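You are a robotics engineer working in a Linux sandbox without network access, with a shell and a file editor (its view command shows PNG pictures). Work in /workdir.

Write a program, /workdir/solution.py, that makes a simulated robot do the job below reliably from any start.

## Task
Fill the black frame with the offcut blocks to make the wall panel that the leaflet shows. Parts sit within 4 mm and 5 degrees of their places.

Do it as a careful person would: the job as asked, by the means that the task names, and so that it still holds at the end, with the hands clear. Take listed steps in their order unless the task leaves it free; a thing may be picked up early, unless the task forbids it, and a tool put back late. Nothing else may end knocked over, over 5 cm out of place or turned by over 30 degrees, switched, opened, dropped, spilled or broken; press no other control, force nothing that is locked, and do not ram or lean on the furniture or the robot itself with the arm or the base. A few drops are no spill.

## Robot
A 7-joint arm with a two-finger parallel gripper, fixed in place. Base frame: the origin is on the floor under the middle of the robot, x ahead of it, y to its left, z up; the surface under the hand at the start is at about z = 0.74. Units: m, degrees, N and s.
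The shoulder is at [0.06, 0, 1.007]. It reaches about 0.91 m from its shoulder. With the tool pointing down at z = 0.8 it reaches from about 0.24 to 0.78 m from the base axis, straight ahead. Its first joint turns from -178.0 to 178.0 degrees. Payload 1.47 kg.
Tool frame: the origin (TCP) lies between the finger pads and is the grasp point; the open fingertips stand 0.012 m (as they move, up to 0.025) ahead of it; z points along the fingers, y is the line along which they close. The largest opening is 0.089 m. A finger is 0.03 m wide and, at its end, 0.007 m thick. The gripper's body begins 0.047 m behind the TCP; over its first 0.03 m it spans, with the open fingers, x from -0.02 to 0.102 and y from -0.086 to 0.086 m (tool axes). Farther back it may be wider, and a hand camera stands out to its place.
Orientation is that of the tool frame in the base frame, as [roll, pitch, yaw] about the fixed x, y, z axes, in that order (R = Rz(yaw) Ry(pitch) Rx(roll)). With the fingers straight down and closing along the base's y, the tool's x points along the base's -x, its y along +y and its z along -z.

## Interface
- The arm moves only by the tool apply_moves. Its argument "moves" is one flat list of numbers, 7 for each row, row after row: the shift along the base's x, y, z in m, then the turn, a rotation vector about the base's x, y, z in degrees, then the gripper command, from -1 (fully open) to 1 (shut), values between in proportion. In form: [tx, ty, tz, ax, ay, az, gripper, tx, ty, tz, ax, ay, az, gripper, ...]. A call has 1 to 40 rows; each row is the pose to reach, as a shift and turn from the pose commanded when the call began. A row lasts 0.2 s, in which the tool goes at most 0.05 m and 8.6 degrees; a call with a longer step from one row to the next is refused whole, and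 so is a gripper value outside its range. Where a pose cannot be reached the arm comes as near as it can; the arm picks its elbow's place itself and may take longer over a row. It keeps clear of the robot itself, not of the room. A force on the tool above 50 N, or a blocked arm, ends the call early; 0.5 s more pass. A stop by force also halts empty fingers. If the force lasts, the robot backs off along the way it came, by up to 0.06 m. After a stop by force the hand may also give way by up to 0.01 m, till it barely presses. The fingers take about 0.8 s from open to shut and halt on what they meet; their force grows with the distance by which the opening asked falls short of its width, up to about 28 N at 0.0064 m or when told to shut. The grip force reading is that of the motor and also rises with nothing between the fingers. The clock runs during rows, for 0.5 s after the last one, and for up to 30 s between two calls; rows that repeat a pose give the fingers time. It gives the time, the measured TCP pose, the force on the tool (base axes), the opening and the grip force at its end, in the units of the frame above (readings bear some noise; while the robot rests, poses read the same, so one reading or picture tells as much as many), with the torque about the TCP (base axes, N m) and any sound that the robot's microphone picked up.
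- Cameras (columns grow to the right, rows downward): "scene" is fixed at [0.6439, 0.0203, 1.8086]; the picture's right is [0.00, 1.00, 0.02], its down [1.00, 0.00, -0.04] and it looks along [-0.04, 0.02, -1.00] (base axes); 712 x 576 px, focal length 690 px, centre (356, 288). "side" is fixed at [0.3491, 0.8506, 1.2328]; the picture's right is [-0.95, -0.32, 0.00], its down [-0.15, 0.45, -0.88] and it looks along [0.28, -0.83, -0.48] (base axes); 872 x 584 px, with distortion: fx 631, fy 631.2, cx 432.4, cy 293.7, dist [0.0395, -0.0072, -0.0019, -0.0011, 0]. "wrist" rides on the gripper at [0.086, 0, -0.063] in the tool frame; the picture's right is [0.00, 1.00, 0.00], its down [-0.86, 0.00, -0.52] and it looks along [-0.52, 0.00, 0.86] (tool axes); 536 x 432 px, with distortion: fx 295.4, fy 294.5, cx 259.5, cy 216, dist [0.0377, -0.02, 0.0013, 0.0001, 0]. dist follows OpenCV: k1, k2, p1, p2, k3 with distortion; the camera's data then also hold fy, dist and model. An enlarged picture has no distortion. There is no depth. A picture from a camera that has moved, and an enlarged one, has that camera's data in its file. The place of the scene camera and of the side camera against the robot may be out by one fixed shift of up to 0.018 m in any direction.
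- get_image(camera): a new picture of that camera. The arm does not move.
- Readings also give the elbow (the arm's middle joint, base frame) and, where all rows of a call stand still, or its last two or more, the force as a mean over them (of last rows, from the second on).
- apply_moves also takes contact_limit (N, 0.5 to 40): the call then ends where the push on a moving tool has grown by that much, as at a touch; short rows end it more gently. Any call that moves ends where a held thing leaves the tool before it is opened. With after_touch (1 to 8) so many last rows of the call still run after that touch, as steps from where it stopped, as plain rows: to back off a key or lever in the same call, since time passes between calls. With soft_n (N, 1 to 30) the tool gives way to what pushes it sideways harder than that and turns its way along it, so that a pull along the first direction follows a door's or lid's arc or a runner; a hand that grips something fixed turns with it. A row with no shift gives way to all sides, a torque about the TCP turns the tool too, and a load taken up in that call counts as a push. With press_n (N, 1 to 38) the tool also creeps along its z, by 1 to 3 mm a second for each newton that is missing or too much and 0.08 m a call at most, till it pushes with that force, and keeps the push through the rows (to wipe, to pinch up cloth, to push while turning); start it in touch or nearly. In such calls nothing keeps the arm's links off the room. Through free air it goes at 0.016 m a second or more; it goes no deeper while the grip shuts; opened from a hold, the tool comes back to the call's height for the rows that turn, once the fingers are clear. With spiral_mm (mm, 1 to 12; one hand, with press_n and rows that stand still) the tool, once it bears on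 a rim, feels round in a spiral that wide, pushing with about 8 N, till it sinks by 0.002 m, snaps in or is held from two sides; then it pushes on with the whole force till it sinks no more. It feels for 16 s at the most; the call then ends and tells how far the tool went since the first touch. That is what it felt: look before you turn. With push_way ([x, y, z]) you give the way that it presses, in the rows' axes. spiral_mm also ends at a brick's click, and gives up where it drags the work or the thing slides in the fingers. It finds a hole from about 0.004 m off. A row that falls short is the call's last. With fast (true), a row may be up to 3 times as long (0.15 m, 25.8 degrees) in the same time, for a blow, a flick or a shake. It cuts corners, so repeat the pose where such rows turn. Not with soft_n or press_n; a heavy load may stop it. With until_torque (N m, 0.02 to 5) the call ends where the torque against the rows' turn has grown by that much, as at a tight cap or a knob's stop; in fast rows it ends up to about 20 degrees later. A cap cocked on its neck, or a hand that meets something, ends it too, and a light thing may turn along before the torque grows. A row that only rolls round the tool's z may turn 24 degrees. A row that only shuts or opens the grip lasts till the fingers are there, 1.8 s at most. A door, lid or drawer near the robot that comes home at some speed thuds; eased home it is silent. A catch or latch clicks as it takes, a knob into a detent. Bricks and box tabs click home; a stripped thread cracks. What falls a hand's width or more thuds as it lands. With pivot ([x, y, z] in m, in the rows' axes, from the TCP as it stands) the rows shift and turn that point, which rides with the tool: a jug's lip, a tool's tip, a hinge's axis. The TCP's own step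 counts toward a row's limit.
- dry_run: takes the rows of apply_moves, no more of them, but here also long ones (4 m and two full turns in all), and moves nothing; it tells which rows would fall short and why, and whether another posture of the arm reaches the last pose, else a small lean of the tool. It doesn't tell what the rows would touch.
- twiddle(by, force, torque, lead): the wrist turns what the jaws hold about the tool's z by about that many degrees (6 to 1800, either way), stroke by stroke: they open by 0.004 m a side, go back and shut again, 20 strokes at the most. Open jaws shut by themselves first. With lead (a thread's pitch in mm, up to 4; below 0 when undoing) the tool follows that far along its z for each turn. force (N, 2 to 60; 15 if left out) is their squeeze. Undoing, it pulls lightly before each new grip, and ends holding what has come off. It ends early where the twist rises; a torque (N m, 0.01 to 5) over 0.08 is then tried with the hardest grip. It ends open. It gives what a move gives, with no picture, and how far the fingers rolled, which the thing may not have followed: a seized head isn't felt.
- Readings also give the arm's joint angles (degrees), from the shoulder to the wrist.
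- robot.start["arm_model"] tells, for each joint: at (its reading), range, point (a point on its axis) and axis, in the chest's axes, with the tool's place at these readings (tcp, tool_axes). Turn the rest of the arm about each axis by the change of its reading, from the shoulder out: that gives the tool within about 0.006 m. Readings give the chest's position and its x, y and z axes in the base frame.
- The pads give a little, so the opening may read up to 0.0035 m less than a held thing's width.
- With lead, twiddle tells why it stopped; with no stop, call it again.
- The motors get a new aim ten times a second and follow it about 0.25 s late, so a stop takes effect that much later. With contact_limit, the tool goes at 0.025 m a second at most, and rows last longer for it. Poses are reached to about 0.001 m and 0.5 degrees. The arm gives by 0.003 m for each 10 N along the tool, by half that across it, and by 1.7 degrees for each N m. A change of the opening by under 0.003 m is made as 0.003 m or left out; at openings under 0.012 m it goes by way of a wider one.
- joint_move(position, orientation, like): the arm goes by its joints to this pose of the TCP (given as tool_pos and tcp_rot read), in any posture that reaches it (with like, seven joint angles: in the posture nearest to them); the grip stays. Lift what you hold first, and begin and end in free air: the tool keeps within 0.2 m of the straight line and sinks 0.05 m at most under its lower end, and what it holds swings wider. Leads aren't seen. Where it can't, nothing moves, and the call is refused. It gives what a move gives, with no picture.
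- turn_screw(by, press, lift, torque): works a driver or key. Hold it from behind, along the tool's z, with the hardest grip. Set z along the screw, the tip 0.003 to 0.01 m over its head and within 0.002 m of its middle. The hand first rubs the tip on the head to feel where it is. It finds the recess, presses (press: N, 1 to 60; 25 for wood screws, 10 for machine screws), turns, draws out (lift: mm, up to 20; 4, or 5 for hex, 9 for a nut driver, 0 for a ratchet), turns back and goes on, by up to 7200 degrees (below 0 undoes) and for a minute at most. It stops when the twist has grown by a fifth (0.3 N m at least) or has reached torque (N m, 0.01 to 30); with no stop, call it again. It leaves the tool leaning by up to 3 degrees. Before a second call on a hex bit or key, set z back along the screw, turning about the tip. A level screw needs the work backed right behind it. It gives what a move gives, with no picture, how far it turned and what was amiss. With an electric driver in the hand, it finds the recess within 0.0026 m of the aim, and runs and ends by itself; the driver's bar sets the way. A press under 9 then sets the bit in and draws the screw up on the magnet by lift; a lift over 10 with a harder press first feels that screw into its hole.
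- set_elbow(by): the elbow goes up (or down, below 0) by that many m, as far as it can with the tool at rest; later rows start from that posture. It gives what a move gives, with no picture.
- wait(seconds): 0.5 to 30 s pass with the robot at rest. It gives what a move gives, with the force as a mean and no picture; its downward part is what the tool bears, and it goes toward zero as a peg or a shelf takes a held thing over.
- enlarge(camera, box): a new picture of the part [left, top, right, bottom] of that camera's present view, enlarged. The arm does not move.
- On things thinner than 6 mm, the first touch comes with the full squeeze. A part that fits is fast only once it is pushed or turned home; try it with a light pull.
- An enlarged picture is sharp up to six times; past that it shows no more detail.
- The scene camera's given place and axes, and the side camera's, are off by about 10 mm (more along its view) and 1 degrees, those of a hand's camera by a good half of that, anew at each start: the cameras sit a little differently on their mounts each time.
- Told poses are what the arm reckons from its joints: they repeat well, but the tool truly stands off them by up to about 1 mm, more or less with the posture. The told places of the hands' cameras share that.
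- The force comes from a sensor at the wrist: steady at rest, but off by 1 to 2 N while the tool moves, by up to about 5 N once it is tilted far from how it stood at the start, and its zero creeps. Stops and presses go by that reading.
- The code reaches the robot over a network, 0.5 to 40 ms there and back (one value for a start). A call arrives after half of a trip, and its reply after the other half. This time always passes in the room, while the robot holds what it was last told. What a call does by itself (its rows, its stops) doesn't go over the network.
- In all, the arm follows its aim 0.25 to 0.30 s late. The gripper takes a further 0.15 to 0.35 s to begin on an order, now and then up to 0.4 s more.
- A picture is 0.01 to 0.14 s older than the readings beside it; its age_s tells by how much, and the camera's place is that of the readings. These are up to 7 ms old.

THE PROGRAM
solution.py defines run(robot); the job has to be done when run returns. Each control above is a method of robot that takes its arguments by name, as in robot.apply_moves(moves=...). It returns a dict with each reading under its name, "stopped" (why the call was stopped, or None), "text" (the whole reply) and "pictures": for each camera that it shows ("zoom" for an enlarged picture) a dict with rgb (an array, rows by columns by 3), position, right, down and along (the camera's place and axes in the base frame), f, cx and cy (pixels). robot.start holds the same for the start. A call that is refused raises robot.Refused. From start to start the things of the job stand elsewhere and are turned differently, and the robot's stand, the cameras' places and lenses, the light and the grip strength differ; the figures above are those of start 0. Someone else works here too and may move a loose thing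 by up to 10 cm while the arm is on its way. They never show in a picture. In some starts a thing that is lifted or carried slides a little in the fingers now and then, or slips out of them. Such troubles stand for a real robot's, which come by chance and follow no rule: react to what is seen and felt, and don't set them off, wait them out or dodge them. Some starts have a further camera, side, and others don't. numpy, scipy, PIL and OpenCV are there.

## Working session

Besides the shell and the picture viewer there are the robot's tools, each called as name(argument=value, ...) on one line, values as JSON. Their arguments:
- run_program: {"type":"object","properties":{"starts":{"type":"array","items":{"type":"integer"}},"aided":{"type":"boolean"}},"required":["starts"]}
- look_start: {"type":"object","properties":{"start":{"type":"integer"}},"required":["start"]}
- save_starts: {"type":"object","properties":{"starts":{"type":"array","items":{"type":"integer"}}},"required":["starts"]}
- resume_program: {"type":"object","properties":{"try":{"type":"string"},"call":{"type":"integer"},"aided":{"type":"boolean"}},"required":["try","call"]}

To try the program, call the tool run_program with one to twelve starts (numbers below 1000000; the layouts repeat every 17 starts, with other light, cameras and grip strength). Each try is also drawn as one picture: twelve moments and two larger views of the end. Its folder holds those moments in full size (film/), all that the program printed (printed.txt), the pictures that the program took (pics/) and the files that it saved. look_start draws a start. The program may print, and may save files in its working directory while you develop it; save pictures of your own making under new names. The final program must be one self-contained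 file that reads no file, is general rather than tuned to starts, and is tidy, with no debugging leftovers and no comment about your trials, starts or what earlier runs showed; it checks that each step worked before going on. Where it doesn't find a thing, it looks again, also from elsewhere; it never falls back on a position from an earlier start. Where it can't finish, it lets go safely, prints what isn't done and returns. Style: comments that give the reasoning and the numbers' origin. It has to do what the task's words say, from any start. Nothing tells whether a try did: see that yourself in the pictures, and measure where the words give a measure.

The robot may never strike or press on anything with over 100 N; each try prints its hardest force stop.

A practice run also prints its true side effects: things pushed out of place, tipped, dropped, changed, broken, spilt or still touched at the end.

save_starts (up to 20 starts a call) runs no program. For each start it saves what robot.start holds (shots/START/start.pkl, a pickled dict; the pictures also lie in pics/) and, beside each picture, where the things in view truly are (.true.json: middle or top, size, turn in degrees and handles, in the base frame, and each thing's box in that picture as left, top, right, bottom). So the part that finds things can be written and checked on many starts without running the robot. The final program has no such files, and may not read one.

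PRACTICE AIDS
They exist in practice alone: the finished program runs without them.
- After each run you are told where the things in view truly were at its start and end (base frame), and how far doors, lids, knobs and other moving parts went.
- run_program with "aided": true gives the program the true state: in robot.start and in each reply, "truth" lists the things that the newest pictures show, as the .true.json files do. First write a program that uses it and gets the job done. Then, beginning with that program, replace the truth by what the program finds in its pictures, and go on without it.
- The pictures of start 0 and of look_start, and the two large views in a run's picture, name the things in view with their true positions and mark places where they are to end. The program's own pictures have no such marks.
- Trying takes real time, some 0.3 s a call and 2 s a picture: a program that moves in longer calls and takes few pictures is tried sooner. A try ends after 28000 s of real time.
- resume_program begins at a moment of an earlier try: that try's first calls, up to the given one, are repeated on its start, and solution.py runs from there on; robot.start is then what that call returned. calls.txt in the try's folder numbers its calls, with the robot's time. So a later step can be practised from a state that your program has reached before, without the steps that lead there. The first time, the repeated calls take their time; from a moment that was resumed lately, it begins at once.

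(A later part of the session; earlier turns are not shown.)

```bash
cd /workdir && cat parts/10_geom.py parts/30_view.py
```

```text
# ------------------------------------------------------------------ geometry

UP = np.array([0.0, 0.0, 1.0])
CORNERS = np.array(list(itertools.product((-1, 1), repeat=3)), float)


def turn(vector):
    """Rotation matrix of a rotation vector in radians."""
    return cv2.Rodrigues(np.asarray(vector, float))[0]


def turn_of(matrix):
    return Rotation.from_matrix(matrix).as_rotvec()


def pose(position=(0, 0, 0), rotation=None):
    T = np.eye(4)
    T[:3, 3] = position
    if rotation is not None:
        T[:3, :3] = rotation
    return T


def level_pose(position, yaw):
    return pose(position, turn(UP * yaw))


def yaw_of(T):
    return np.arctan2(T[1, 0], T[0, 0])


def tilt_of(T):
    """Angle between a pose's z axis and the vertical, whichever way up."""
    return np.arccos(min(1.0, abs(T[2, 2])))


def wrap(angle, period=2 * np.pi):
    return (angle + period / 2) % period - period / 2


def unit(v):
    return v / np.maximum(np.linalg.norm(v, axis=-1, keepdims=True), 1e-12)


def to_world(T, points):
    return np.asarray(points) @ T[:3, :3].T + T[:3, 3]


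def to_local(T, points):
    return (np.asarray(points) - T[:3, 3]) @ T[:3, :3]


def nudged(T, twist):
    """T shifted and turned along its own axes."""
    return T @ pose(twist[:3], turn(twist[3:]))


class Box:
    """A cuboid: the pose of its middle and its size along its own axes."""

    def __init__(self, T, size):
        self.T, self.size = T, np.array(size, float)
        self.radius = math.hypot(*size) / 2

    @property
    def centre(self):
        return self.T[:3, 3]

    def corners(self):
        return to_world(self.T, CORNERS * self.size / 2)

    def carried_by(self, T):
        return type(self)(T @ self.T, self.size)

    def distance(self, points):
        """Distance of points from the surface, below zero inside."""
        over = np.abs(to_local(self.T, points)) - self.size / 2
        return np.linalg.norm(np.maximum(over, 0), axis=-1) + np.minimum(over.max(axis=-1), 0)

    def may_hide(self, eye, other):
        """A quick test by the spheres round the two boxes."""
        a, b = self.centre - eye, other.centre - eye
        return math.dist(a * min(1.0, a @ b / (a @ a)), b * min(1.0, a @ b / (b @ b))) < self.radius + other.radius

    def hides(self, eye, points, margin):
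        """Which sight lines from the eye to the points pass through the box."""
        a = to_local(self.T, eye)
        way = to_local(self.T, points) - a
        way = np.where(np.abs(way) < 1e-9, 1e-9, way)
        half = self.size / 2 + margin
        t0, t1 = (-half - a) / way, (half - a) / way
        enter, leave = np.minimum(t0, t1).max(axis=-1), np.maximum(t0, t1).min(axis=-1)
        return (enter < leave) & (enter < 1) & (leave > 0)

    def gap(self, other):
        """Widest separation along the 15 separating axes, below zero where the boxes overlap."""
        A, B = self.T[:3, :3].T, other.T[:3, :3].T
        crossed = np.cross(A[:, None], B[None]).reshape(9, 3)
        axes = np.vstack([A, B, unit(crossed[np.linalg.norm(crossed, axis=1) > 1e-3])])
        spans = np.abs(axes @ A.T) @ self.size + np.abs(axes @ B.T) @ other.size
        return (np.abs(axes @ (other.centre - self.centre)) - spans / 2).max()


def box_between(low, high):
    low, high = np.array(low, float), np.array(high, float)
    return Box(pose((low + high) / 2), np.abs(high - low))


# ------------------------------------------------------------------ pictures and edges

# Tones are brightness, red against green and yellow against blue, of the logarithms of the colours:
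# so contrasts are the same in sun and shade.  Hue changes only where one material ends, while
# brightness also changes at shadows and grain, so hue counts for more.
TONES = np.array([[0.15, 0.15, 0.15], [1, -1, 0], [0.5, 0.5, -1]], np.float32).T
FIXED = 1e-6   # the spread of an unknown that is not to change
INNER = 0.15   # the weight of an edge that lies inside a block's outline
MOUNT_SPREAD = (0.008, 0.008, 0.012, 0.01, 0.01, 0.01)   # m and rad, as the robot's description says


def unclipped(light):
    """The tones of a colour, with the brightness given back that the camera takes from highlights.

    Its response flattens from about 200 on: sunlit maple reads 255 where it should read 350.
    """
    level = light.mean()
    return np.log(light * (1 + max(level - 200, 0) ** 2 / 40 / level)) @ TONES


def edge_field(tones):
    """An image's edges, faint or strong alike, as complex numbers with twice the angle of their normal."""
    slope = (cv2.Sobel(tones, cv2.CV_32F, 1, 0) + 1j * cv2.Sobel(tones, cv2.CV_32F, 0, 1)) / 8
    field = (slope ** 2).sum(axis=2)
    return field / (np.abs(field) + 0.02 ** 2)   # 0.02 a pixel is clear of the grain


def four_sides(sides):
    """The score of a rectangle from those of its sides; the weakest counts most."""
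    return 0.6 * np.min(sides, axis=0) + 0.1 * np.sum(sides, axis=0)


class Mount:
    """How the hand camera truly sits, against its told place."""

    def __init__(self):
        self.error, self.T = np.zeros(6), np.eye(4)

    def correct(self, step):
        self.error = self.error + step
        self.T = nudged(np.eye(4), self.error)


def camera_pose(picture):
    axes = np.column_stack([picture["right"], picture["down"], picture["along"]])
    return pose(picture["position"], Rotation.from_matrix(axes).as_matrix())


class Camera:
    """The hand camera.  The fixed cameras are too far off, and too badly placed, for this work."""

    def __init__(self, robot, arm):
        picture = robot.get_image(camera="wrist")["pictures"]["wrist"]
        self.robot, self.arm, self.mount = robot, arm, Mount()
        self.size = np.array(picture["rgb"].shape[1::-1])
        self.on_tool = np.linalg.inv(arm.T) @ camera_pose(picture)

    def take(self, held=None, low=0, high=np.inf):
        """A view, or its part between two corners.  Enlarged pictures come free of distortion."""
        box = [int(x) for corner in (low, high) for x in np.clip(corner, 0, self.size)]
        picture = self.robot.enlarge(camera="wrist", box=box)["pictures"]["zoom"]
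        return View(picture, self.mount, self.arm.T, self.arm.width, held)

    def aimed(self, eye, target):
        """The tool pose that looks from the eye at the target, which then stands clear above the fingers."""
        along = unit(np.subtract(target, eye))
        right = unit(np.cross(UP, along))
        axes = np.column_stack([right, np.cross(along, right), along]) @ turn((-np.radians(6), 0, 0))
        return pose(eye, axes) @ np.linalg.inv(self.on_tool)


class View:
    """One picture of the hand camera, free of distortion, with the place it was taken from."""

    def __init__(self, picture, mount, tool, opening, held=None):
        self.rgb, self.mount, self.tool = picture["rgb"], mount, tool
        self.told, self.f = camera_pose(picture), picture["f"]
        self.middle = np.array([picture["cx"], picture["cy"]]) - 0.5   # OpenCV counts from a pixel's middle
        self.fingers = [box.carried_by(tool) for box in finger_boxes(opening)]
        self.held = [] if held is None else [held.carried_by(tool)]
        self.light = self.rgb.astype(np.float32) + 12   # the offset keeps the grain of dark parts small
        self.tones = np.log(self.light) @ TONES
        self.free = self.clear()

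    @property
    def camera(self):
        return self.told @ self.mount.T

    @property
    def eye(self):
        return self.camera[:3, 3]

    def project(self, points):
        local = to_local(self.camera, points)
        return (local[..., :2] / np.maximum(local[..., 2:], 1e-3) * self.f + self.middle).astype(np.float32)

    def sees(self, point):
        (column, row), (rows, columns) = self.project(point), self.free.shape
        return 0 <= row < rows and 0 <= column < columns and self.free[int(row), int(column)] > 0

    def sample(self, image, points):
        """Values of an image of this view at points in space; zero outside it."""
        pixels = self.project(points)
        flat = pixels.reshape(-1, 2)
        flat = np.pad(flat, ((0, -len(flat) % 1024 or 1024), (0, 0))).reshape(-1, 1024, 2)   # remap wants an image
        values = cv2.remap(image, flat, None, cv2.INTER_LINEAR).reshape((-1,) + image.shape[2:])
        return values[:pixels.size // 2].reshape(pixels.shape[:-1] + image.shape[2:])

    def clear(self, also=()):
        """Image that is 1 where neither the fingers nor the given boxes are in the way."""
        mask = np.zeros(self.rgb.shape[:2], np.float32)
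        mask[3:-3, 3:-3] = 1
        for box in self.fingers + list(also):
            corners = Box(box.T, box.size + 0.006).corners()
            if to_local(self.camera, corners)[:, 2].min() > 0:
                cv2.fillConvexPoly(mask, cv2.convexHull(self.project(corners).clip(-3e4, 3e4).astype(np.int32)), 0)
        return mask


class Ground:
    """A level grid over a part of the table, to lay the views over each other as seen from above."""

    def __init__(self, low, high, step):
        self.low, self.step = np.array(low[:2], float), step
        self.x, self.y = np.meshgrid(*(np.arange(a, b, step) for a, b in zip(low[:2], high[:2])))

    def points(self, z):
        return np.dstack([self.x, self.y, np.full_like(self.x, z)])

    def layers(self, views, z, known=()):
        """For each view its tones on the level z, and where it shows them clear of known things."""
        points = self.points(z)
        for view in views:
            seen = view.sample(view.clear([*view.held, *known]), points) > 0.99
            if seen.any():
                pixel = (view.eye[2] - z) / view.f
                yield view.sample(cv2.GaussianBlur(view.tones, (0, 0), 0.5 * self.step / pixel), points), seen

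    def edges(self, views, z, known=()):
        """Edges that lie on the level z.  Others fall on a different spot in each view, and fade in the mean."""
        total, count = np.zeros(self.x.shape, np.complex64), np.zeros(self.x.shape, np.float32)
        for tones, seen in self.layers(views, z, known):
            seen = ndimage.binary_erosion(seen, iterations=2)
            total += seen * edge_field(tones)
            count += seen
        return total / (count + 0.3)

    def rectangles(self, field, sizes, least, turns=45):
        """Where rectangles of these sizes have edges on all four sides: (score, size, xy, yaw)."""
        rows, columns = field.shape
        side = int(np.hypot(rows, columns)) + 2
        best = np.zeros((len(sizes), rows, columns), np.float32)
        yaws = np.zeros_like(best)
        for yaw in np.arange(turns) * np.pi / turns:
            to_turned = cv2.getRotationMatrix2D((columns / 2, rows / 2), np.degrees(yaw), 1)
            to_turned[:, 2] += (side - columns) / 2, (side - rows) / 2
            ends = cv2.warpAffine((field * np.exp(-2j * yaw)).real.astype(np.float32), to_turned, (side, side))
            for k, size in enumerate(sizes):
                length, width = np.array(size) / self.step
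                along = cv2.blur(-ends, (int(length * 0.45) * 2 + 1, 1))
                across = cv2.blur(ends, (1, int(width * 0.4) * 2 + 1))
                sides = [np.roll(along, s * round(width / 2), 0) for s in (-1, 1)]
                sides += [np.roll(across, s * round(length / 2), 1) for s in (-1, 1)]
                score = cv2.warpAffine(four_sides(sides), to_turned, (columns, rows),
                                       flags=cv2.INTER_LINEAR | cv2.WARP_INVERSE_MAP)
                yaws[k][score > best[k]] = yaw
                best[k] = np.maximum(best[k], score)
        peaks = (best > least) & (best == ndimage.maximum_filter(best, (1, 9, 9)))
        found = [(best[k, i, j], sizes[k], self.low + np.array([j, i]) * self.step, yaws[k, i, j])
                 for k, i, j in np.argwhere(peaks)]
        return sorted(found, key=lambda item: -item[0])


def box_edges(box, eye, bevel, spacing=0.008):
    """Sample points on the edges of a bevelled box that can be seen from the eye.

    Gives points, directions and weights in the base frame.  The outline weighs most; of the edges
    inside it, each of the bevel's two borders may or may not show, depending on the light.
    """
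    half, seen_from = box.size / 2, to_local(box.T, eye)
    points, ways, weights = [], [], []
    for k in range(3):
        i, j = (k + 1) % 3, (k + 2) % 3
        count = max(1, int((box.size[k] - 0.005) / spacing))
        spots = (np.arange(count) - (count - 1) / 2) * (box.size[k] - 0.005) / count
        for si, sj in itertools.product((-1, 1), repeat=2):
            over_i, over_j = si * seen_from[i] - half[i], sj * seen_from[j] - half[j]
            slope_shows = over_i + over_j + bevel > 0
            for face_shows, inset in ((over_i > 0, (0, bevel)), (over_j > 0, (bevel, 0))):
                if face_shows or slope_shows:
                    p = np.zeros((count, 3))
                    p[:, k], p[:, i], p[:, j] = spots, si * (half[i] - inset[0]), sj * (half[j] - inset[1])
                    points.append(p)
                    ways.append(np.tile(box.T[:3, k], (count, 1)))
                    weights.append(np.full(count, 1.0 if face_shows != slope_shows else INNER))
    return to_world(box.T, np.vstack(points)), np.vstack(ways), np.concatenate(weights)


def rectangle(T, half, spacing):
    """Sample points round a rectangle in a pose's xy plane, with the directions along it and out of it."""
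    points, ways, outward = [], [], []
    for axis, side in itertools.product((0, 1), (-1, 1)):
        way, out, count = T[:3, 1 - axis], side * T[:3, axis], int(2 * half[1 - axis] / spacing)
        spots = ((np.arange(count) + 0.5) / count * 2 - 1) * (half[1 - axis] - 0.002)
        points += list(T[:3, 3] + out * half[axis] + way * spots[:, None])
        ways += [way] * count
        outward += [out] * count
    return np.array(points), np.array(ways), np.array(outward)


class Edges:
    """Where the picture shows the expected edges: how far each lies off, along its normal, in m."""

    def __init__(self, view, box, samples, reach, others=(), outward=None):
        """With outward, an edge counts only as far as the tones change in one of those ways on leaving the box."""
        eye, (points, ways, weights) = view.eye, samples
        keep = view.sample(view.free, points) > 0.99
        for other in others:
            if keep.any() and other.may_hide(eye, box):
                keep &= ~other.hides(eye, points, 0.001)
        self.view, self.points, ways, self.prior = view, points[keep], ways[keep], weights[keep]
        normals = unit(np.cross(self.points - eye, ways))
        self.normals = normals * np.sign(np.sum(normals * (self.points - box.centre), axis=1))[:, None]
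        pixel = np.linalg.norm(self.points - eye, axis=1) / view.f
        self.noise = np.hypot(0.0002, 0.4 * pixel)   # 0.2 mm for the told pose and the model's shape
        self.offset = self.strength = np.zeros(len(self.points))
        if not keep.any():
            return
        span = max(1.3 * reach, 3 * np.median(pixel))
        across = np.linspace(-span, span, 41)
        strips = (self.points[:, None, None] + self.normals[:, None, None] * across[:, None, None]
                  + ways[:, None, None] * np.linspace(-0.003, 0.003, 7)[:, None])
        pixels = view.project(strips).clip(0, np.array(view.rgb.shape[1::-1], np.float32) - 1)
        profiles = cv2.remap(view.light, pixels.reshape(len(pixels), -1, 2), None, cv2.INTER_LINEAR)
        profiles = profiles.reshape(len(pixels), 41, 7, 3).mean(axis=2)
        # Divided, not logged: a logarithm would draw a blurred edge toward its darker side.
        profiles = profiles / profiles.mean(axis=1, keepdims=True) @ TONES
        blur = max(1.5, 0.8 * np.median(pixel) / (span / 20))
        slope = ndimage.gaussian_filter1d(profiles, blur, axis=1, order=1, mode="nearest")
        slope = np.linalg.norm(slope, axis=2) if outward is None else np.inner(slope, outward).max(axis=2, initial=0)
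        slope *= 2.5 * np.hypot(blur, np.median(pixel) / (span / 20))   # now about the height of the step
        before, at, after = slope[:, :-2], slope[:, 1:-1], slope[:, 2:]
        merit = np.sqrt(at) * ((at >= before) & (at > after)) * np.exp(-0.5 * (across[1:-1] / reach) ** 2)
        pick = np.arange(len(merit)), merit.argmax(axis=1)
        before, at, after = before[pick], at[pick], after[pick]
        between = 0.5 * (before - after) / np.minimum(before - 2 * at + after, -1e-9)
        self.offset = across[1:-1][pick[1]] + between.clip(-0.5, 0.5) * span / 20
        self.strength = (merit[pick] > 0) * at ** 2 / (at ** 2 + 0.05 ** 2)   # a step of 0.05 is a faint edge

    def by_motion(self, T):
        """How each edge shifts when a thing at T moves along and about its own axes."""
        normals = self.normals @ T[:3, :3]
        return np.hstack([normals, np.cross(to_local(T, self.points), normals)])

    def hits(self, tolerance):
        """How well each expected edge is borne out, from 0 to 1."""
        return self.strength * np.exp(-0.5 * (self.offset / np.hypot(tolerance, self.noise)) ** 2)


def robust_step(edges, jacobians, reach, spread, now):
    """The change of the unknowns that lays most edges on their places.

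    The unknowns stand at 'now' and are expected within 'spread' of zero.  Edges that
    disagree with the rest (shadows, neighbours, grain) lose their weight round by round.
    """
    J = np.vstack(jacobians)
    offset, noise = (np.concatenate([getattr(e, name) for e in edges]) for name in ("offset", "noise"))
    noise = np.hypot(noise, reach / 4)
    base = np.concatenate([e.prior * e.strength for e in edges]) / noise ** 2 / 4   # neighbours err alike
    stiffness = 1 / np.asarray(spread, float) ** 2
    weight = base
    for _ in range(6):
        information = J.T @ (J * weight[:, None]) + np.diag(stiffness)
        step = np.linalg.solve(information, J.T @ (weight * offset) - stiffness * now)
        weight = base / (1 + ((offset - J @ step) / noise) ** 2) ** 2
    return step, np.sqrt(np.diag(np.linalg.inv(information)))


def agreement(edges, tolerance):
    """The share of the expected edges that the pictures show; low as well where few are in sight."""
    return sum(e.prior @ e.hits(tolerance) for e in edges) / max(sum(e.prior.sum() for e in edges), 10)


def fit(views, things, spreads, reaches, others=(), calibrate=False):
    """Lay things on their edges in the views, looking less far for the edges round by round.

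    Each thing has seven unknowns: three shifts, three turns and one measure of its size; its
    spread tells how far each may be off.  With calibrate, the camera's mount is found along with
    them.  Gives the things, and how sure each of their unknowns is.
    """
    mount, count = views[0].mount, len(things)
    spread = np.concatenate([*spreads, MOUNT_SPREAD if calibrate else [FIXED] * 6])
    total = np.r_[np.zeros(7 * count), mount.error * calibrate]
    for reach in reaches:
        edges, jacobians = [], []
        for k, thing in enumerate(things):
            for e in thing.edges(views, reach, [*others, *things[:k], *things[k + 1:]]):
                J = np.zeros((len(e.points), len(total)))
                J[:, 7 * k:7 * k + 7] = np.c_[e.by_motion(thing.T), thing.by_size(e)]
                J[:, -6:] = -e.by_motion(e.view.camera)
                edges.append(e)
                jacobians.append(J)
        step, doubt = robust_step(edges, jacobians, reach, spread, total)
        total += step
        things = [thing.changed(step[7 * k:7 * k + 7]) for k, thing in enumerate(things)]
        mount.correct(step[-6:] * calibrate)
    return things, doubt[:-6].reshape(count, 7)
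```

```bash
cd /workdir && cat parts/40_frame.py parts/42_leaflet.py parts/50_grasp.py
```

```text
# ------------------------------------------------------------------ the frame

TO_GREEN = np.array([0.1, -1.0, -0.2])   # how the tones change from the black frame to the green mat
TO_WOOD = np.array([0.1, 0.2, 0.7])      # and to the table, where the frame overhangs the mat
TO_WHITE = np.array([1.0, 0.0, 0.0])
BARE = np.array([0.55, 0.16, 0.06])      # the frame's floor against the mat, as Scene.colour measures it


def row_middle(row):
    return ((ROW_COUNT - 1) / 2 - row) * PITCH


class Frame(Box):
    """The black frame, without its hanger.  Its size is its outline as the pictures show it."""

    LYING = (0.02, 0.02, FIXED, FIXED, FIXED, 0.1, FIXED)
    NUDGED = (0.001, 0.002, 0.001, FIXED, FIXED, 0.01, FIXED)   # the arm's told pose is good to 1 mm
    SHADED = LYING[:6] + (0.001,)   # the shade at its foot may make it look a little larger

    def edges(self, views, reach, others):
        return self.outline(views, reach, others) + self.feet(views, reach, others)

    def outline(self, views, reach, others):
        """The outer edges, which show from afar.  A wide search for wood would catch the blocks nearby."""
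        found, beyond = [], [TO_GREEN, TO_WOOD] if reach < 0.0045 else [TO_GREEN]
        for view in views:
            points, ways, weights = box_edges(self, view.eye, 0.0005, 0.010)
            keep = (weights == 1) & (np.abs(to_local(self.T, points)[:, 0]) > 0.025)   # clear of the hanger
            samples = points[keep], ways[keep], weights[keep]
            found.append(Edges(view, self, samples, reach, [*others, *view.held], beyond))
        return found

    def feet(self, views, reach, others):
        """Where the dark faces of ribs and rim meet the lighter floor, which shows only from close by."""
        found, floor = [], FRAME_SIZE[2] / 2 - DEPTH
        for view, row in itertools.product([v for v in views if v.eye[2] < TABLE + 0.23], range(ROW_COUNT)):
            channel = Box(nudged(self.T, (0, row_middle(row), floor, 0, 0, 0)), (INSIDE[0], CHANNEL, 0))
            points, ways, outward = rectangle(channel.T, channel.size / 2 - 0.0005, 0.012)   # less 0.5 mm of shade
            keep = np.sum(outward * (points - view.eye), axis=1) > 0.03   # enough of the face shows
            for other in near(channel, others):
                keep &= other.distance(points) > 0.002
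            samples = points[keep], ways[keep], np.ones(keep.sum())
            found.append(Edges(view, channel, samples, reach, [*others, *view.held], [-TO_WHITE]))
        return found

    def by_size(self, edges):
        outer = np.any(np.abs(to_local(self.T, edges.points)[:, :2]) > INSIDE / 2 + 0.005, axis=1)
        return np.abs(edges.normals @ self.T[:3, :2]).sum(axis=1) * outer

    def changed(self, step):
        return Frame(nudged(self.T, step[:6]), self.size + np.array([2, 2, 0]) * step[6])


def search_frame(views, low, high, others=()):
    """The frame within an area, either way round, or None."""
    ground = Ground(low, high, 0.004)
    field = ground.edges(views, TABLE + MAT + FRAME_SIZE[2] * 0.75)
    best, least = None, 0.06
    for score, _, xy, yaw in ground.rectangles(field, [FRAME_SIZE[:2]], 0.1, turns=120)[:6]:
        frame = Frame(level_pose((*xy, TABLE + MAT + FRAME_SIZE[2] / 2), yaw), FRAME_SIZE)
        (frame,), _ = fit(views, [frame], [Frame.LYING], (0.010, 0.007, 0.005, 0.003), others)
        edges = frame.outline(views, 0.008, others)
        score *= agreement(edges, 0.006)   # lenient: the mount may be unknown yet
        note("candidate", score, frame)
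        if score > least:
            best, least = frame, score
    return best


def hanger_side(views, frame):
    """Above zero where the brass hanger is on the frame's +y side, below zero on its -y side."""
    spots = np.array([(x, 0.111 + y, -0.006) for x in (-0.010, -0.007, 0.007, 0.010) for y in (0.006, 0.009, 0.012)])
    yellow = []
    for side in (1, -1):
        values = []
        for view in views:
            tab, beside = (to_world(frame.T, (spots + (dx, 0, 0)) * (1, side, 1)) for dx in (0, 0.04))
            if view.sample(view.clear(view.held), np.vstack([tab, beside])).min() > 0.99:
                contrast = view.sample(view.tones, tab) - view.sample(view.tones, beside)
                values.append(np.median(contrast, axis=0)[1:].sum())
        yellow.append(np.median(values) if values else 0.0)
    return yellow[0] - yellow[1]


def find_mat(views, frame):
    """The mat: the smallest rectangle round the green area that the frame lies on."""
    ground = Ground(frame.centre - 0.6, frame.centre + 0.6, 0.004)
    layers = [np.ma.array(tones @ TO_GREEN, mask=~seen) for tones, seen in ground.layers(views, TABLE + MAT)]
    green = np.ma.median(np.ma.array(layers), axis=0).filled(-1)
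    away = frame.distance(ground.points(frame.centre[2]))
    black, round_it = np.median(green[away < 0]), np.percentile(green[(away > 0) & (away < 0.05)], 75)
    mask = green > black + 0.45 * (round_it - black)
    labels = ndimage.label(mask | (away < 0.02))[0]
    mask = ndimage.binary_opening(mask & (labels == labels[away < 0][0]), iterations=2)
    xy, size, angle = cv2.minAreaRect(np.c_[ground.x[mask], ground.y[mask]].astype(np.float32))
    return Box(level_pose((*xy, TABLE + MAT / 2), np.radians(angle)), (*np.add(size, ground.step), MAT))


# ------------------------------------------------------------------ the leaflet

# Measured on the leaflet, from the middle of its drawing, x to the right and y up.
DRAWING = np.array([0.362, 0.258])            # outside of the black border
DRAWN_UNIT, DRAWN_PITCH = 0.0284, 0.0486
BOARD = box_between((-0.189, -0.139, -0.25), (0.231, 0.164, 0))   # with the room that its stand takes behind
WORD_END = 0.219                              # in the margin, THIN ends at 0.215 and THICK at 0.223


class Piece:
    """One block of the leaflet: its place, and the real block that is to fill it."""

    def __init__(self, row, first, units, thin, colour):
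        self.row, self.first, self.thin, self.colour = row, first, thin, colour
        self.length, self.block, self.was_laid = units * UNIT, None, False
        self.size = self.length, WIDTH, THIN if thin else THICK
        self.x = (first + units / 2 - ROW_UNITS / 2) * UNIT      # in the frame's axes
        self.y = row_middle(row)

    def __str__(self):
        kind, length, start = "thin" if self.thin else "thick", self.length * 1000, self.first * UNIT * 1000
        return f"the {kind} {length:.0f} mm block of row {self.row + 1}, {start:.0f} mm from the left"


def dark_quadrilaterals(view):
    """Outlines that may be the drawing's black border, clockwise, the largest first."""
    bright = cv2.GaussianBlur(view.rgb.max(axis=2).astype(np.float32), (0, 0), 0.7)
    found = []
    for share in (0.35, 0.5, 0.65):
        dark = (bright < share * ndimage.maximum_filter(bright, 15)).astype(np.uint8)
        for contour in cv2.findContours(dark, cv2.RETR_LIST, cv2.CHAIN_APPROX_NONE)[0]:
            area = cv2.contourArea(contour)
            if area > 0.02 * dark.size:
                corners = cv2.approxPolyDP(cv2.convexHull(contour), 0.1 * np.sqrt(area), True)
                if len(corners) == 4 and abs(cv2.contourArea(corners) / area - 1) < 0.1:
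                    found.append(corners[:, 0].astype(np.float32))
    return sorted(found, key=cv2.contourArea, reverse=True)


def fit_drawing(view, T):
    """Lay the drawing on the outside of its border: its pose, and the share of the border that shows."""
    for reach in (0.008, 0.005, 0.003, 0.002, 0.002):
        points, ways, _ = rectangle(T, DRAWING / 2, 0.012)
        edges = Edges(view, Box(T, (*DRAWING, 0)), (points, ways, np.ones(len(points))), reach, outward=[TO_WHITE])
        T = nudged(T, robust_step([edges], [edges.by_motion(T)], reach, [0.05] * 3 + [0.2] * 3, 0)[0])
    return T, edges.hits(0.001).sum() / len(points)


def find_drawing(view):
    """The pose of the drawing, upright and on a board that stands on the table, or None."""
    lens = np.array([[view.f, 0, view.middle[0]], [0, view.f, view.middle[1]], [0, 0, 1]])
    model = np.array([(-1, 1, 0), (1, 1, 0), (1, -1, 0), (-1, -1, 0)]) * (*DRAWING, 0) / 2
    for corners in dark_quadrilaterals(view):
        solved = [cv2.solvePnP(model, np.roll(corners, k, axis=0), lens, None)[1:] for k in range(4)]
        T = max((view.camera @ pose(t.ravel(), turn(r.ravel())) for r, t in solved), key=lambda T: T[2, 1])
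        T, share = fit_drawing(view, T)
        if share > 0.7 and abs(to_world(T, (0, -DRAWING[1] / 2, 0))[2] - TABLE) < 0.035:
            return T
    return None


def read_drawing(view, T):
    """The pieces that the drawing shows, or none where it does not read as whole rows of blocks."""
    def tones(x, y):
        points = to_world(T, np.dstack(np.meshgrid(x, y, 0)))
        return view.sample(view.tones, points) if view.sample(view.free, points).min() > 0.99 else None

    pieces = []
    for row in range(ROW_COUNT):
        y = ((ROW_COUNT - 1) / 2 - row) * DRAWN_PITCH
        # Along the row at 20 samples a unit, above and below the printed length.
        x = (np.arange(20 * ROW_UNITS + 1) / 20 - ROW_UNITS / 2) * DRAWN_UNIT
        strip = tones(x, y + np.array([-17, -15, -13, -11, 11, 13, 15, 17]) / 1000)
        x = np.arange(0.187, 0.228, 0.0005)
        word = tones(x, y + np.linspace(-0.004, 0.004, 9))
        if strip is None or word is None:
            return []
        ink = word[..., 0].mean(axis=0)
        ink = (ink.max() - ink) / max(np.ptp(ink), 1e-6)
        thin = x[ink > 0.4].max() < WORD_END if (ink > 0.4).any() else True
        strip = strip.mean(axis=0)
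        change = np.linalg.norm(strip[3:] - strip[:-3], axis=1)
        joints = [k for k in range(1, ROW_UNITS) if change[20 * k - 5:20 * k + 3].max() > 0.12]
        for first, last in zip([0] + joints, joints + [ROW_UNITS]):
            colour = 0.85 * np.median(strip[20 * first + 5:20 * last - 4], axis=0)   # the print is bolder than the wood
            pieces.append(Piece(row, first, last - first, thin, colour))
    return pieces if all(np.isclose(piece.length, LENGTHS).any() for piece in pieces) else []


# ------------------------------------------------------------------ grasps

PLAY = 0.007      # of each open finger; the gaps between the laid-out blocks are some 30 mm
DEEP = 0.020      # how far down a block's sides the pads reach where there is room
HOVER = 0.055     # the hand looks at a block from this far back before it goes down

# Height of the fingertips over a block's underside.  Once the block sits in its channel, they must
# clear the rim, and for a thick block the thin rows beside it.
THIN_HOLD, THICK_HOLD = DEPTH + 0.0015, THIN + 0.0035


class Grasp:
    """A way to hold a block.  Only a plain one, square across its middle, suits the frame."""

    def __init__(self, block, quarter, pitch=0.0, roll=0.0, along=0.0, play=PLAY, depth=DEEP):
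        self.width, self.upright = block.size[1 - quarter % 2], block.AXES[2]
        self.opening = self.width + 2 * play
        self.plain = not (quarter % 2 or pitch or roll or along or depth < DEEP)
        overhangs = abs(along) > block.size[quarter % 2] / 2 - FINGER / 2
        self.cost = (0.3 * (quarter % 2) + abs(pitch) + 4 * abs(roll) + 12 * abs(along) + 80 * (PLAY - play)
                     + 100 * (DEEP - depth) + 1.5 * overhangs)
        if self.plain:
            height = THIN_HOLD if block.thin else THICK_HOLD
        else:   # the depth is that of the lowest corner of a leaning finger
            height = max(block.size[2] - depth, 0.004) + FINGER / 2 * abs(np.sin(pitch))
        tips = level_pose((0, 0, height - block.size[2] / 2), quarter * np.pi / 2) @ tool_down((along, 0, 0), 0)
        tips = tips @ pose(rotation=turn((0, pitch, 0)) @ turn((roll, 0, 0)))
        self.on_block = backed_off(tips, tip_length(self.width))


def grasps(block):
    """Ways to hold a block.  Leaning the hand adds reach, or gets it past things.

    A block that has fallen into the frame may offer only the strip above the rim, or 12 mm of one end.
    """
    leans = [(pitch, roll, DEEP) for pitch in range(-50, 51, 10) for roll in (0, -7, 7, -14, 14)]
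    leans += itertools.product((0, -10, 10), (0, -7, 7), (0.008, 0.006))
    quarters, found = range(4), []
    if isinstance(block, Toppled):   # high up, to leave room for tipping it over
        quarters, leans = (0, 2), [(pitch, roll, min(depth, 0.011)) for pitch, roll, depth in leans]
    for quarter in quarters:
        if block.size[1 - quarter % 2] + 2 * PLAY < WIDEST:
            half = block.size[quarter % 2] / 2
            alongs = [half + 0.003] + ([half - 0.02, half / 2 - 0.01] if half > 0.03 else [])
            ways = itertools.product([0, *alongs, *np.negative(alongs)], (PLAY, 0.004), leans)
            found += [Grasp(block, quarter, *np.radians((pitch, roll)), along, play, depth)
                      for along, play, (pitch, roll, depth) in ways]
    return found


def is_clear(boxes, things, margin):
    return all(box.gap(thing) > margin for box in boxes for thing in near(box, things, margin))
```

```bash
cd /workdir && cat parts/45_blocks.py
```

```text
# ------------------------------------------------------------------ the blocks

COARSE = (0.005, 0.004, 0.003, 0.002, 0.0015, 0.001)   # how far the rounds of a fit look for edges


class Block(Box):
    """A wooden block: x along its length, z up through its thickness."""

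    FLAT = (0.01, 0.01, FIXED, FIXED, FIXED, 0.15, 0.001)     # it lies on a known level
    LOOSE = (0.01, 0.01, 0.006, 0.2, 0.2, 0.15, 0.0007)
    TOLERANCE = 0.0008                                        # of an edge that counts as seen
    SPACING = 0.008                                           # of the samples along its edges
    AXES = [0, 1, 2]                                          # which of length, width and thickness x, y and z are

    @property
    def thin(self):
        return self.size[2] < (THIN + THICK) / 2

    @property
    def flat(self):
        return tilt_of(self.T) < 0.002

    def proper(self):
        """The block in its own axes, however it lies."""
        return self

    def edges(self, views, reach, others):
        return [Edges(view, self, box_edges(self, view.eye, BEVEL, self.SPACING), reach, [*others, *view.held])
                for view in showing(views, self) or views[:1]]

    def by_size(self, edges):
        return edges.normals @ self.T[:3, 2] * (to_local(self.T, edges.points)[:, 2] > 0)

    def changed(self, step):
        """Its underside stays put when its thickness changes."""
        nominal = THIN if self.thin else THICK
        growth = np.clip(self.size[2] + step[6], nominal - 0.001, nominal + 0.001) - self.size[2]
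        return type(self)(nudged(self.T, step[:6] + (0, 0, growth / 2, 0, 0, 0)), self.size + UP * growth)

    def rating(self, views, others):
        """How well the views bear the block out, from 0 to 1; its worst side counts for much."""
        edges = self.edges(views, 2 * self.TOLERANCE, others)
        local = np.vstack([to_local(self.T, e.points) for e in edges]) / self.size * 2
        prior, hits = (np.concatenate(x) for x in zip(*((e.prior, e.hits(self.TOLERANCE)) for e in edges)))
        sides = [sign * local[:, axis] > 0.9 for axis in (0, 1) for sign in (-1, 1)]
        shares = [(prior[side] @ hits[side] + 0.3) / (prior[side].sum() + 0.6) for side in sides]
        return (0.6 * np.mean(shares) + 0.4 * min(shares)) * min(1.0, prior.sum() / 10)

    def refit(self, views, others, reaches=COARSE):
        """The block laid on the views, and its rating."""
        (block,), _ = fit(views, [self], [self.FLAT if self.flat else self.LOOSE], reaches, others)
        return block, block.rating(views, others)


class Toppled(Block):
    """A block that has fallen onto another face; z is up all the same."""

    def proper(self):
        return Block(pose(self.centre, self.T[:3, self.AXES] * (1, 1, -1)), self.size[self.AXES])

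    def changed(self, step):
        return type(self)(nudged(self.T, step[:6]), self.size)


class OnSide(Toppled):
    AXES = [0, 2, 1]


class OnEnd(Toppled):
    AXES = [2, 1, 0]


class Held(Block):
    """A block in the fingers.  They hide most of its sides, so its ends are sampled more closely."""

    SPACING = 0.004


def between_pads(block):
    """A block in the tool's axes as the closing pads leave it: centred, and square to them.

    Its opposite faces are alike, so its z is taken toward the hand and its x toward the camera.
    """
    across = block.T[:3, np.abs(block.T[1, :3]).argmax()]
    axes = turn(np.cross(across * np.sign(across[1]), (0, 1, 0))) @ block.T[:3, :3]
    x, z = np.copysign(1, (axes[0, 0], -axes[2, 2]))
    return Held(pose(block.centre * (1, 0, 1), axes * (x, x * z, z)), block.size)


class Seated(Block):
    """A block in its channel.  Ribs and neighbours hide its sides, so only its top face counts."""

    FLAT = (0.003, 0.0007, FIXED, FIXED, FIXED, 0.01, 0.0003)
    TOLERANCE = 0.001

    def edges(self, views, reach, others):
        """The lower border of the top's bevel: there the wood ends, seen from above."""
        points, ways, _ = rectangle(nudged(self.T, (0, 0, self.size[2] / 2 - BEVEL, 0, 0, 0)), self.size / 2, 0.008)
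        weights, at_end = np.ones(len(points)), np.abs(ways @ self.T[:3, 1]) > 0.5
        for other in near(self, others):   # a joint shows three lines, and is easily misread
            weights[at_end & (other.distance(points) < 0.004)] = 0.3
        others = [Box(other.T, other.size - 0.005) for other in others]   # so that they do not hide the joints
        return [Edges(view, self, (points, ways, weights), reach, [*others, *view.held])
                for view in showing(views, self) or views[:1]]


def lying(xy, yaw, level, length, thickness, kind=Block):
    return kind(level_pose((*xy, level + thickness / 2), yaw), (length, WIDTH, thickness))


def showing(views, box):
    """The nearest views that have the middle of a box in sight; far and grazing ones add little."""
    return sorted((view for view in views if view.sees(box.centre)), key=lambda v: math.dist(v.eye, box.centre))[:6]


def near(box, others, within=0.0):
    return [other for other in others if math.dist(other.centre, box.centre) < other.radius + box.radius + within]


def top_of(box):
    return box.corners()[:, 2].max()


def lies_on(block, thing):
    """Whether a block would sink into a thing if it were lowered; mere neighbours do not count."""
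    lowered = Box(shifted(block.T, -UP * 0.005), block.size - (0.006, 0.006, 0))
    return block is not thing and lowered.gap(thing) < 0


def top_faces(views, area, tops, least, known=(), below=np.inf):
    """Spots that look like the top face of a further block, the best first: (xy, yaw, height, length).

    Known blocks are blanked out, since their edges would mislead, unless they end so far below the level.
    """
    ground, spots = Ground(*area, 0.002), []
    sizes = [(length - BEVEL, WIDTH - BEVEL) for length in LENGTHS]
    for top in tops:
        field = ground.edges(views, top, [block for block in known if top_of(block) > top - below])
        spots += [(score, xy, yaw, top, size[0] + BEVEL)
                  for score, size, xy, yaw in ground.rectangles(field, sizes, least)]
    return [spot[1:] for spot in sorted(spots, key=lambda spot: -spot[0])]


def likeliest(views, poses, size):
    """Of many poses of a block, those whose top face has most edges round it in the views, the best first."""
    faces, ways, _ = rectangle(pose(UP * size[2] / 2), size / 2, 0.008)
    sides = [np.isclose(faces[:, axis], sign * size[axis] / 2) for axis in (0, 1) for sign in (-1, 1)]
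    points, ahead = (np.einsum("nij,pj->npi", poses[:, :3, :3], p) + poses[:, None, :3, 3]
                     for p in (faces, faces + ways / 1000))
    total, count = 0.0, 0.3
    for view in views:
        field, free = edge_field(cv2.GaussianBlur(view.tones, (0, 0), 1.2)), view.sample(view.free, points)
        way = (view.project(ahead) - view.project(points)) @ (1, 1j)
        found = view.sample(np.dstack([field.real, field.imag]), points) @ (1, 1j)
        total, count = total - free * (found * np.exp(-2j * np.angle(way))).real, count + free
    return poses[np.argsort(-four_sides([(total / count)[:, side].mean(axis=1) for side in sides]))]


class Scene:
    """The things that blocks lie on or beside."""

    def __init__(self, mat, frame, board):
        self.table = box_between((0.1, -1, TABLE - 0.1), (1.2, 1, TABLE))
        self.mat, self.frame, self.board = mat, frame, board

    @property
    def floor(self):
        """The frame without its rim and ribs."""
        return Box(nudged(self.frame.T, (0, 0, -DEPTH / 2, 0, 0, 0)), FRAME_SIZE - UP * DEPTH)

    @property
    def shunned(self):
        """The board with 6 mm to spare, for the hand to keep out of; it is measured in one view only."""
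        return Box(self.board.T, self.board.size + 0.012)

    @property
    def area(self):
        """The low and high corner of the mat with the strip of table round it."""
        corners = self.mat.corners()
        return corners.min(axis=0) - 0.13, corners.max(axis=0) + 0.13

    def clearance(self, block, others):
        """How far a block is from what could bear it; below zero where it would be sunk into something."""
        least = min(block.gap(thing) for thing in [self.table, self.mat, self.floor, self.board] + others)
        return least if least < 0 else max(0, min(least, block.gap(self.frame)))

    def in_channel(self, block):
        """Whether a block is over the floor of a channel; one that is 2.5 mm to the side would ride on a rib."""
        T = np.linalg.inv(self.frame.T) @ block.T
        return (abs(wrap(T[1, 3], PITCH)) < 0.0025 and abs(wrap(yaw_of(T), np.pi)) < np.radians(4)
                and np.all(np.abs(T[:2, 3]) + block.size[:2] / 2 < INSIDE / 2 + 0.004))

    def settled(self, block, others):
        """A block that seems to lean, laid flat where its middle is borne and nothing could prop it up."""
        for thing in () if block.flat else (self.table, self.mat, self.floor):
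            height = top_of(thing) + block.size[2] / 2
            flat = type(block)(level_pose((*block.centre[:2], height), yaw_of(block.T)), block.size)
            borne = np.all(np.abs(to_local(thing.T, flat.centre)[:2]) < thing.size[:2] / 2 - 0.006)
            free = self.in_channel(flat) if flat.gap(self.frame) < 0 else True
            if borne and free and abs(height - block.centre[2]) < 0.008 and self.clearance(flat, others) > -0.0015:
                return flat
        return block

    def flat_guesses(self, xy, yaw, top, length, others):
        """Ways for a block to lie flat with its top face at a spot."""
        bearers = [self.table, self.mat, self.floor, self.frame] + others
        for thickness, thing in itertools.product((THIN, THICK), bearers):
            level = top_of(thing)
            if abs(level + thickness - top) < 0.008 and thing.distance((*xy, level)) < 0.004:
                block = lying(xy, yaw, level, length, thickness)
                if self.clearance(block, others) > -0.003:
                    yield block

    def resting_poses(self, xy, size, others):
        """All poses, on a coarse grid, in which a block would rest near a spot, however it leans."""
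        ground = Ground(xy - 0.1, xy + 0.1, 0.002)
        levels = np.arange(TABLE, TABLE + 0.08, 0.002)
        heights = np.full(ground.x.shape, TABLE)
        for thing, z in itertools.product([self.mat, self.frame, self.board] + others, levels):
            heights[(thing.distance(ground.points(z - 0.001)) < 0) & (heights < z)] = z
        leans = [np.eye(3)] + [turn(np.radians(angle) * np.array([np.cos(way), np.sin(way), 0]))
                               for angle in (7, 14, 21, 30, 40) for way in np.arange(12) * np.pi / 6]
        yaws = np.arange(0, np.pi, 0.01 / size[0])   # the ends move 5 mm from one to the next
        turned = np.array([pose(rotation=lean @ turn(UP * yaw)) for lean in leans for yaw in yaws])
        under = np.array(list(itertools.product(np.linspace(-0.5, 0.5, 9), np.linspace(-0.5, 0.5, 5), [-0.5]))) * size
        under = np.einsum("nij,pj->npi", turned[:, :3, :3], under)
        found, diagonals = [], unit(CORNERS[::2] * (1, 1, 0))
        for shift in itertools.product(np.arange(-4, 5) * 0.004, repeat=2):
            cells = ((under[..., :2] + xy + shift - ground.low) / ground.step).round().astype(int)
            lift = heights[cells[..., 1], cells[..., 0]] - under[..., 2]
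            # It rests where the points that touch lie all round its middle, within the grid's error.
            touch = lift > lift.max(axis=1, keepdims=True) - 0.05 * size[0]
            rests = np.all([(touch & (under @ way > -0.004)).any(axis=1) for way in diagonals], axis=0)
            poses = turned[rests]
            poses[:, :2, 3], poses[:, 2, 3] = xy + shift, lift[rests].max(axis=1)
            found.append(poses)
        return np.concatenate(found)

    def free_guesses(self, views, xy, sizes, kinds, others):
        """For each size and way up, the few most likely ways, each unlike the others, to rest near a spot."""
        for size, kind in itertools.product(sorted(set(sizes)), kinds):
            size = np.array(size)[kind.AXES]
            if size[2] > LENGTHS[0]:   # a longer block would not stay on its end
                continue
            poses = likeliest(views, self.resting_poses(xy, size, others), size)
            guesses = [kind(T, size) for T in poses[poses[:, 2, 2] > 0.999][:1]]   # the best flat one in any case
            for block in (kind(T, size) for T in poses[:200]):
                if len(guesses) < 4 and all(other.distance(block.corners()).max() > 0.004 for other in guesses):
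                    guesses.append(block)
            yield from guesses

    def best_fit(self, views, guesses, others):
        """The guess that fits the views best and rests on something, with its rating."""
        fits = []
        for guess in guesses:
            block, rating = guess.refit(views, others)
            flat = self.settled(block, others)
            # A leaning block has more freedom and must do better, the more so if nothing seems to prop it up.
            fits.append((block, rating - 0.04 * (not block.flat) - 0.12 * (flat is not block)))
            if flat is not block:
                fits.append(flat.refit(views, others, COARSE[3:]))
        fits = [(block, rating - 0.04 * isinstance(block, Toppled))   # which is much the rarer way to lie
                for block, rating in fits if abs(self.clearance(block, others)) < 0.004]
        return max(fits, key=lambda pair: pair[1], default=(None, 0.0))

    def search(self, views, known, wanted, kinds):
        """Further blocks of the wanted sizes; the kinds tell which way up they may lie.

        First those that plainly lie flat; then, at greater cost, those that lean beside the known
        ones; and last those that have dropped askew on top of them.
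        """
        tops = TABLE + THIN + 0.013 * np.arange(6 if known else 3)
        found, unsure, wanted, tried = [], [], list(wanted), []

        def accept(block):
            size = next((size for size in wanted if np.allclose(size, block.proper().size, atol=0.005)), None)
            if size and is_clear([block], known + found, -0.003):
                wanted.remove(size)
                found.append(block)

        for tries, below, least, sure in ((0, 0.008, 0.3, 0.7), (20, np.inf, 0.1, 0.6), (40, 0.008, 0.1, 0.6)):
            spots = top_faces(views, self.area, tops, least, known + found, below) if wanted else []
            for xy, yaw, top, length in spots:
                core = lying(xy, yaw, top - 0.008, length, 0.004)
                others = near(core, known + found, 0.08)
                empty = is_clear([core], others + [self.board, self.floor], -0.003)
                if not (wanted and empty and len(showing(views, core)) > 1):
                    continue
                if not tries:
                    guesses = self.flat_guesses(xy, yaw, top, length, others)
                elif len(tried) < tries and all(math.dist(xy, other) > 0.015 for other in tried):
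                    guesses = self.free_guesses(showing(views, core)[:4], xy, wanted, kinds, others)
                    tried.append(xy)
                else:
                    continue
                block, rating = self.best_fit(views, guesses, others)
                note("spot", len(tried), xy, rating) if tries else None
                # A grey block in the shade may rate little over 0.4; so may the joints of laid rows, taken for one.
                if rating > sure:
                    accept(block)
                elif rating > 0.5 or (rating > 0.4 and block.centre[2] < TABLE + MAT + THICK):
                    unsure.append((block, rating))
        for block, _ in sorted(unsure, key=lambda pair: -pair[1]):
            accept(block)
        return found

    def colour(self, views, block, blocks):
        """The tones of a block's top face against those of the nearest bare mat, which shares its light."""
        grid = np.array(list(itertools.product(np.linspace(-0.4, 0.4, 7), np.linspace(-0.35, 0.35, 5), [0.5])))
        face = to_world(block.T, grid * block.size)
        bare = Ground(block.centre - 0.2, block.centre + 0.2, 0.008).points(TABLE + MAT).reshape(-1, 3)
        bare = bare[np.all(np.abs(to_local(self.mat.T, bare)[:, :2]) < self.mat.size[:2] / 2 - 0.008, axis=1)]
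        things = near(block, blocks, 0.2) + [self.frame]
        bare = bare[np.min([thing.distance(bare) for thing in things], axis=0) > 0.014]
        bare = bare[np.argsort(block.distance(bare))[:60]]
        found = []
        for view in showing(views, block):
            top, mat = (points[view.sample(view.free, points) > 0.99] for points in (face, bare))
            if len(top) > 10 and len(mat) > 10:
                top, mat = (unclipped(np.median(view.sample(view.light, points), axis=0)) for points in (top, mat))
                found.append(top - mat * (0.7, 1, 1))   # the mat's brightness is unsure, for the blocks' shadows
        if not found:
            return np.full(3, np.nan)
        # Sheen adds white in some views, so the hue is taken from the two that show it deepest.
        deepest = sorted(found, key=lambda tones: -tones[1:].sum())[:2]
        return np.r_[np.median(found, axis=0)[0], np.mean(deepest, axis=0)[1:]]
```

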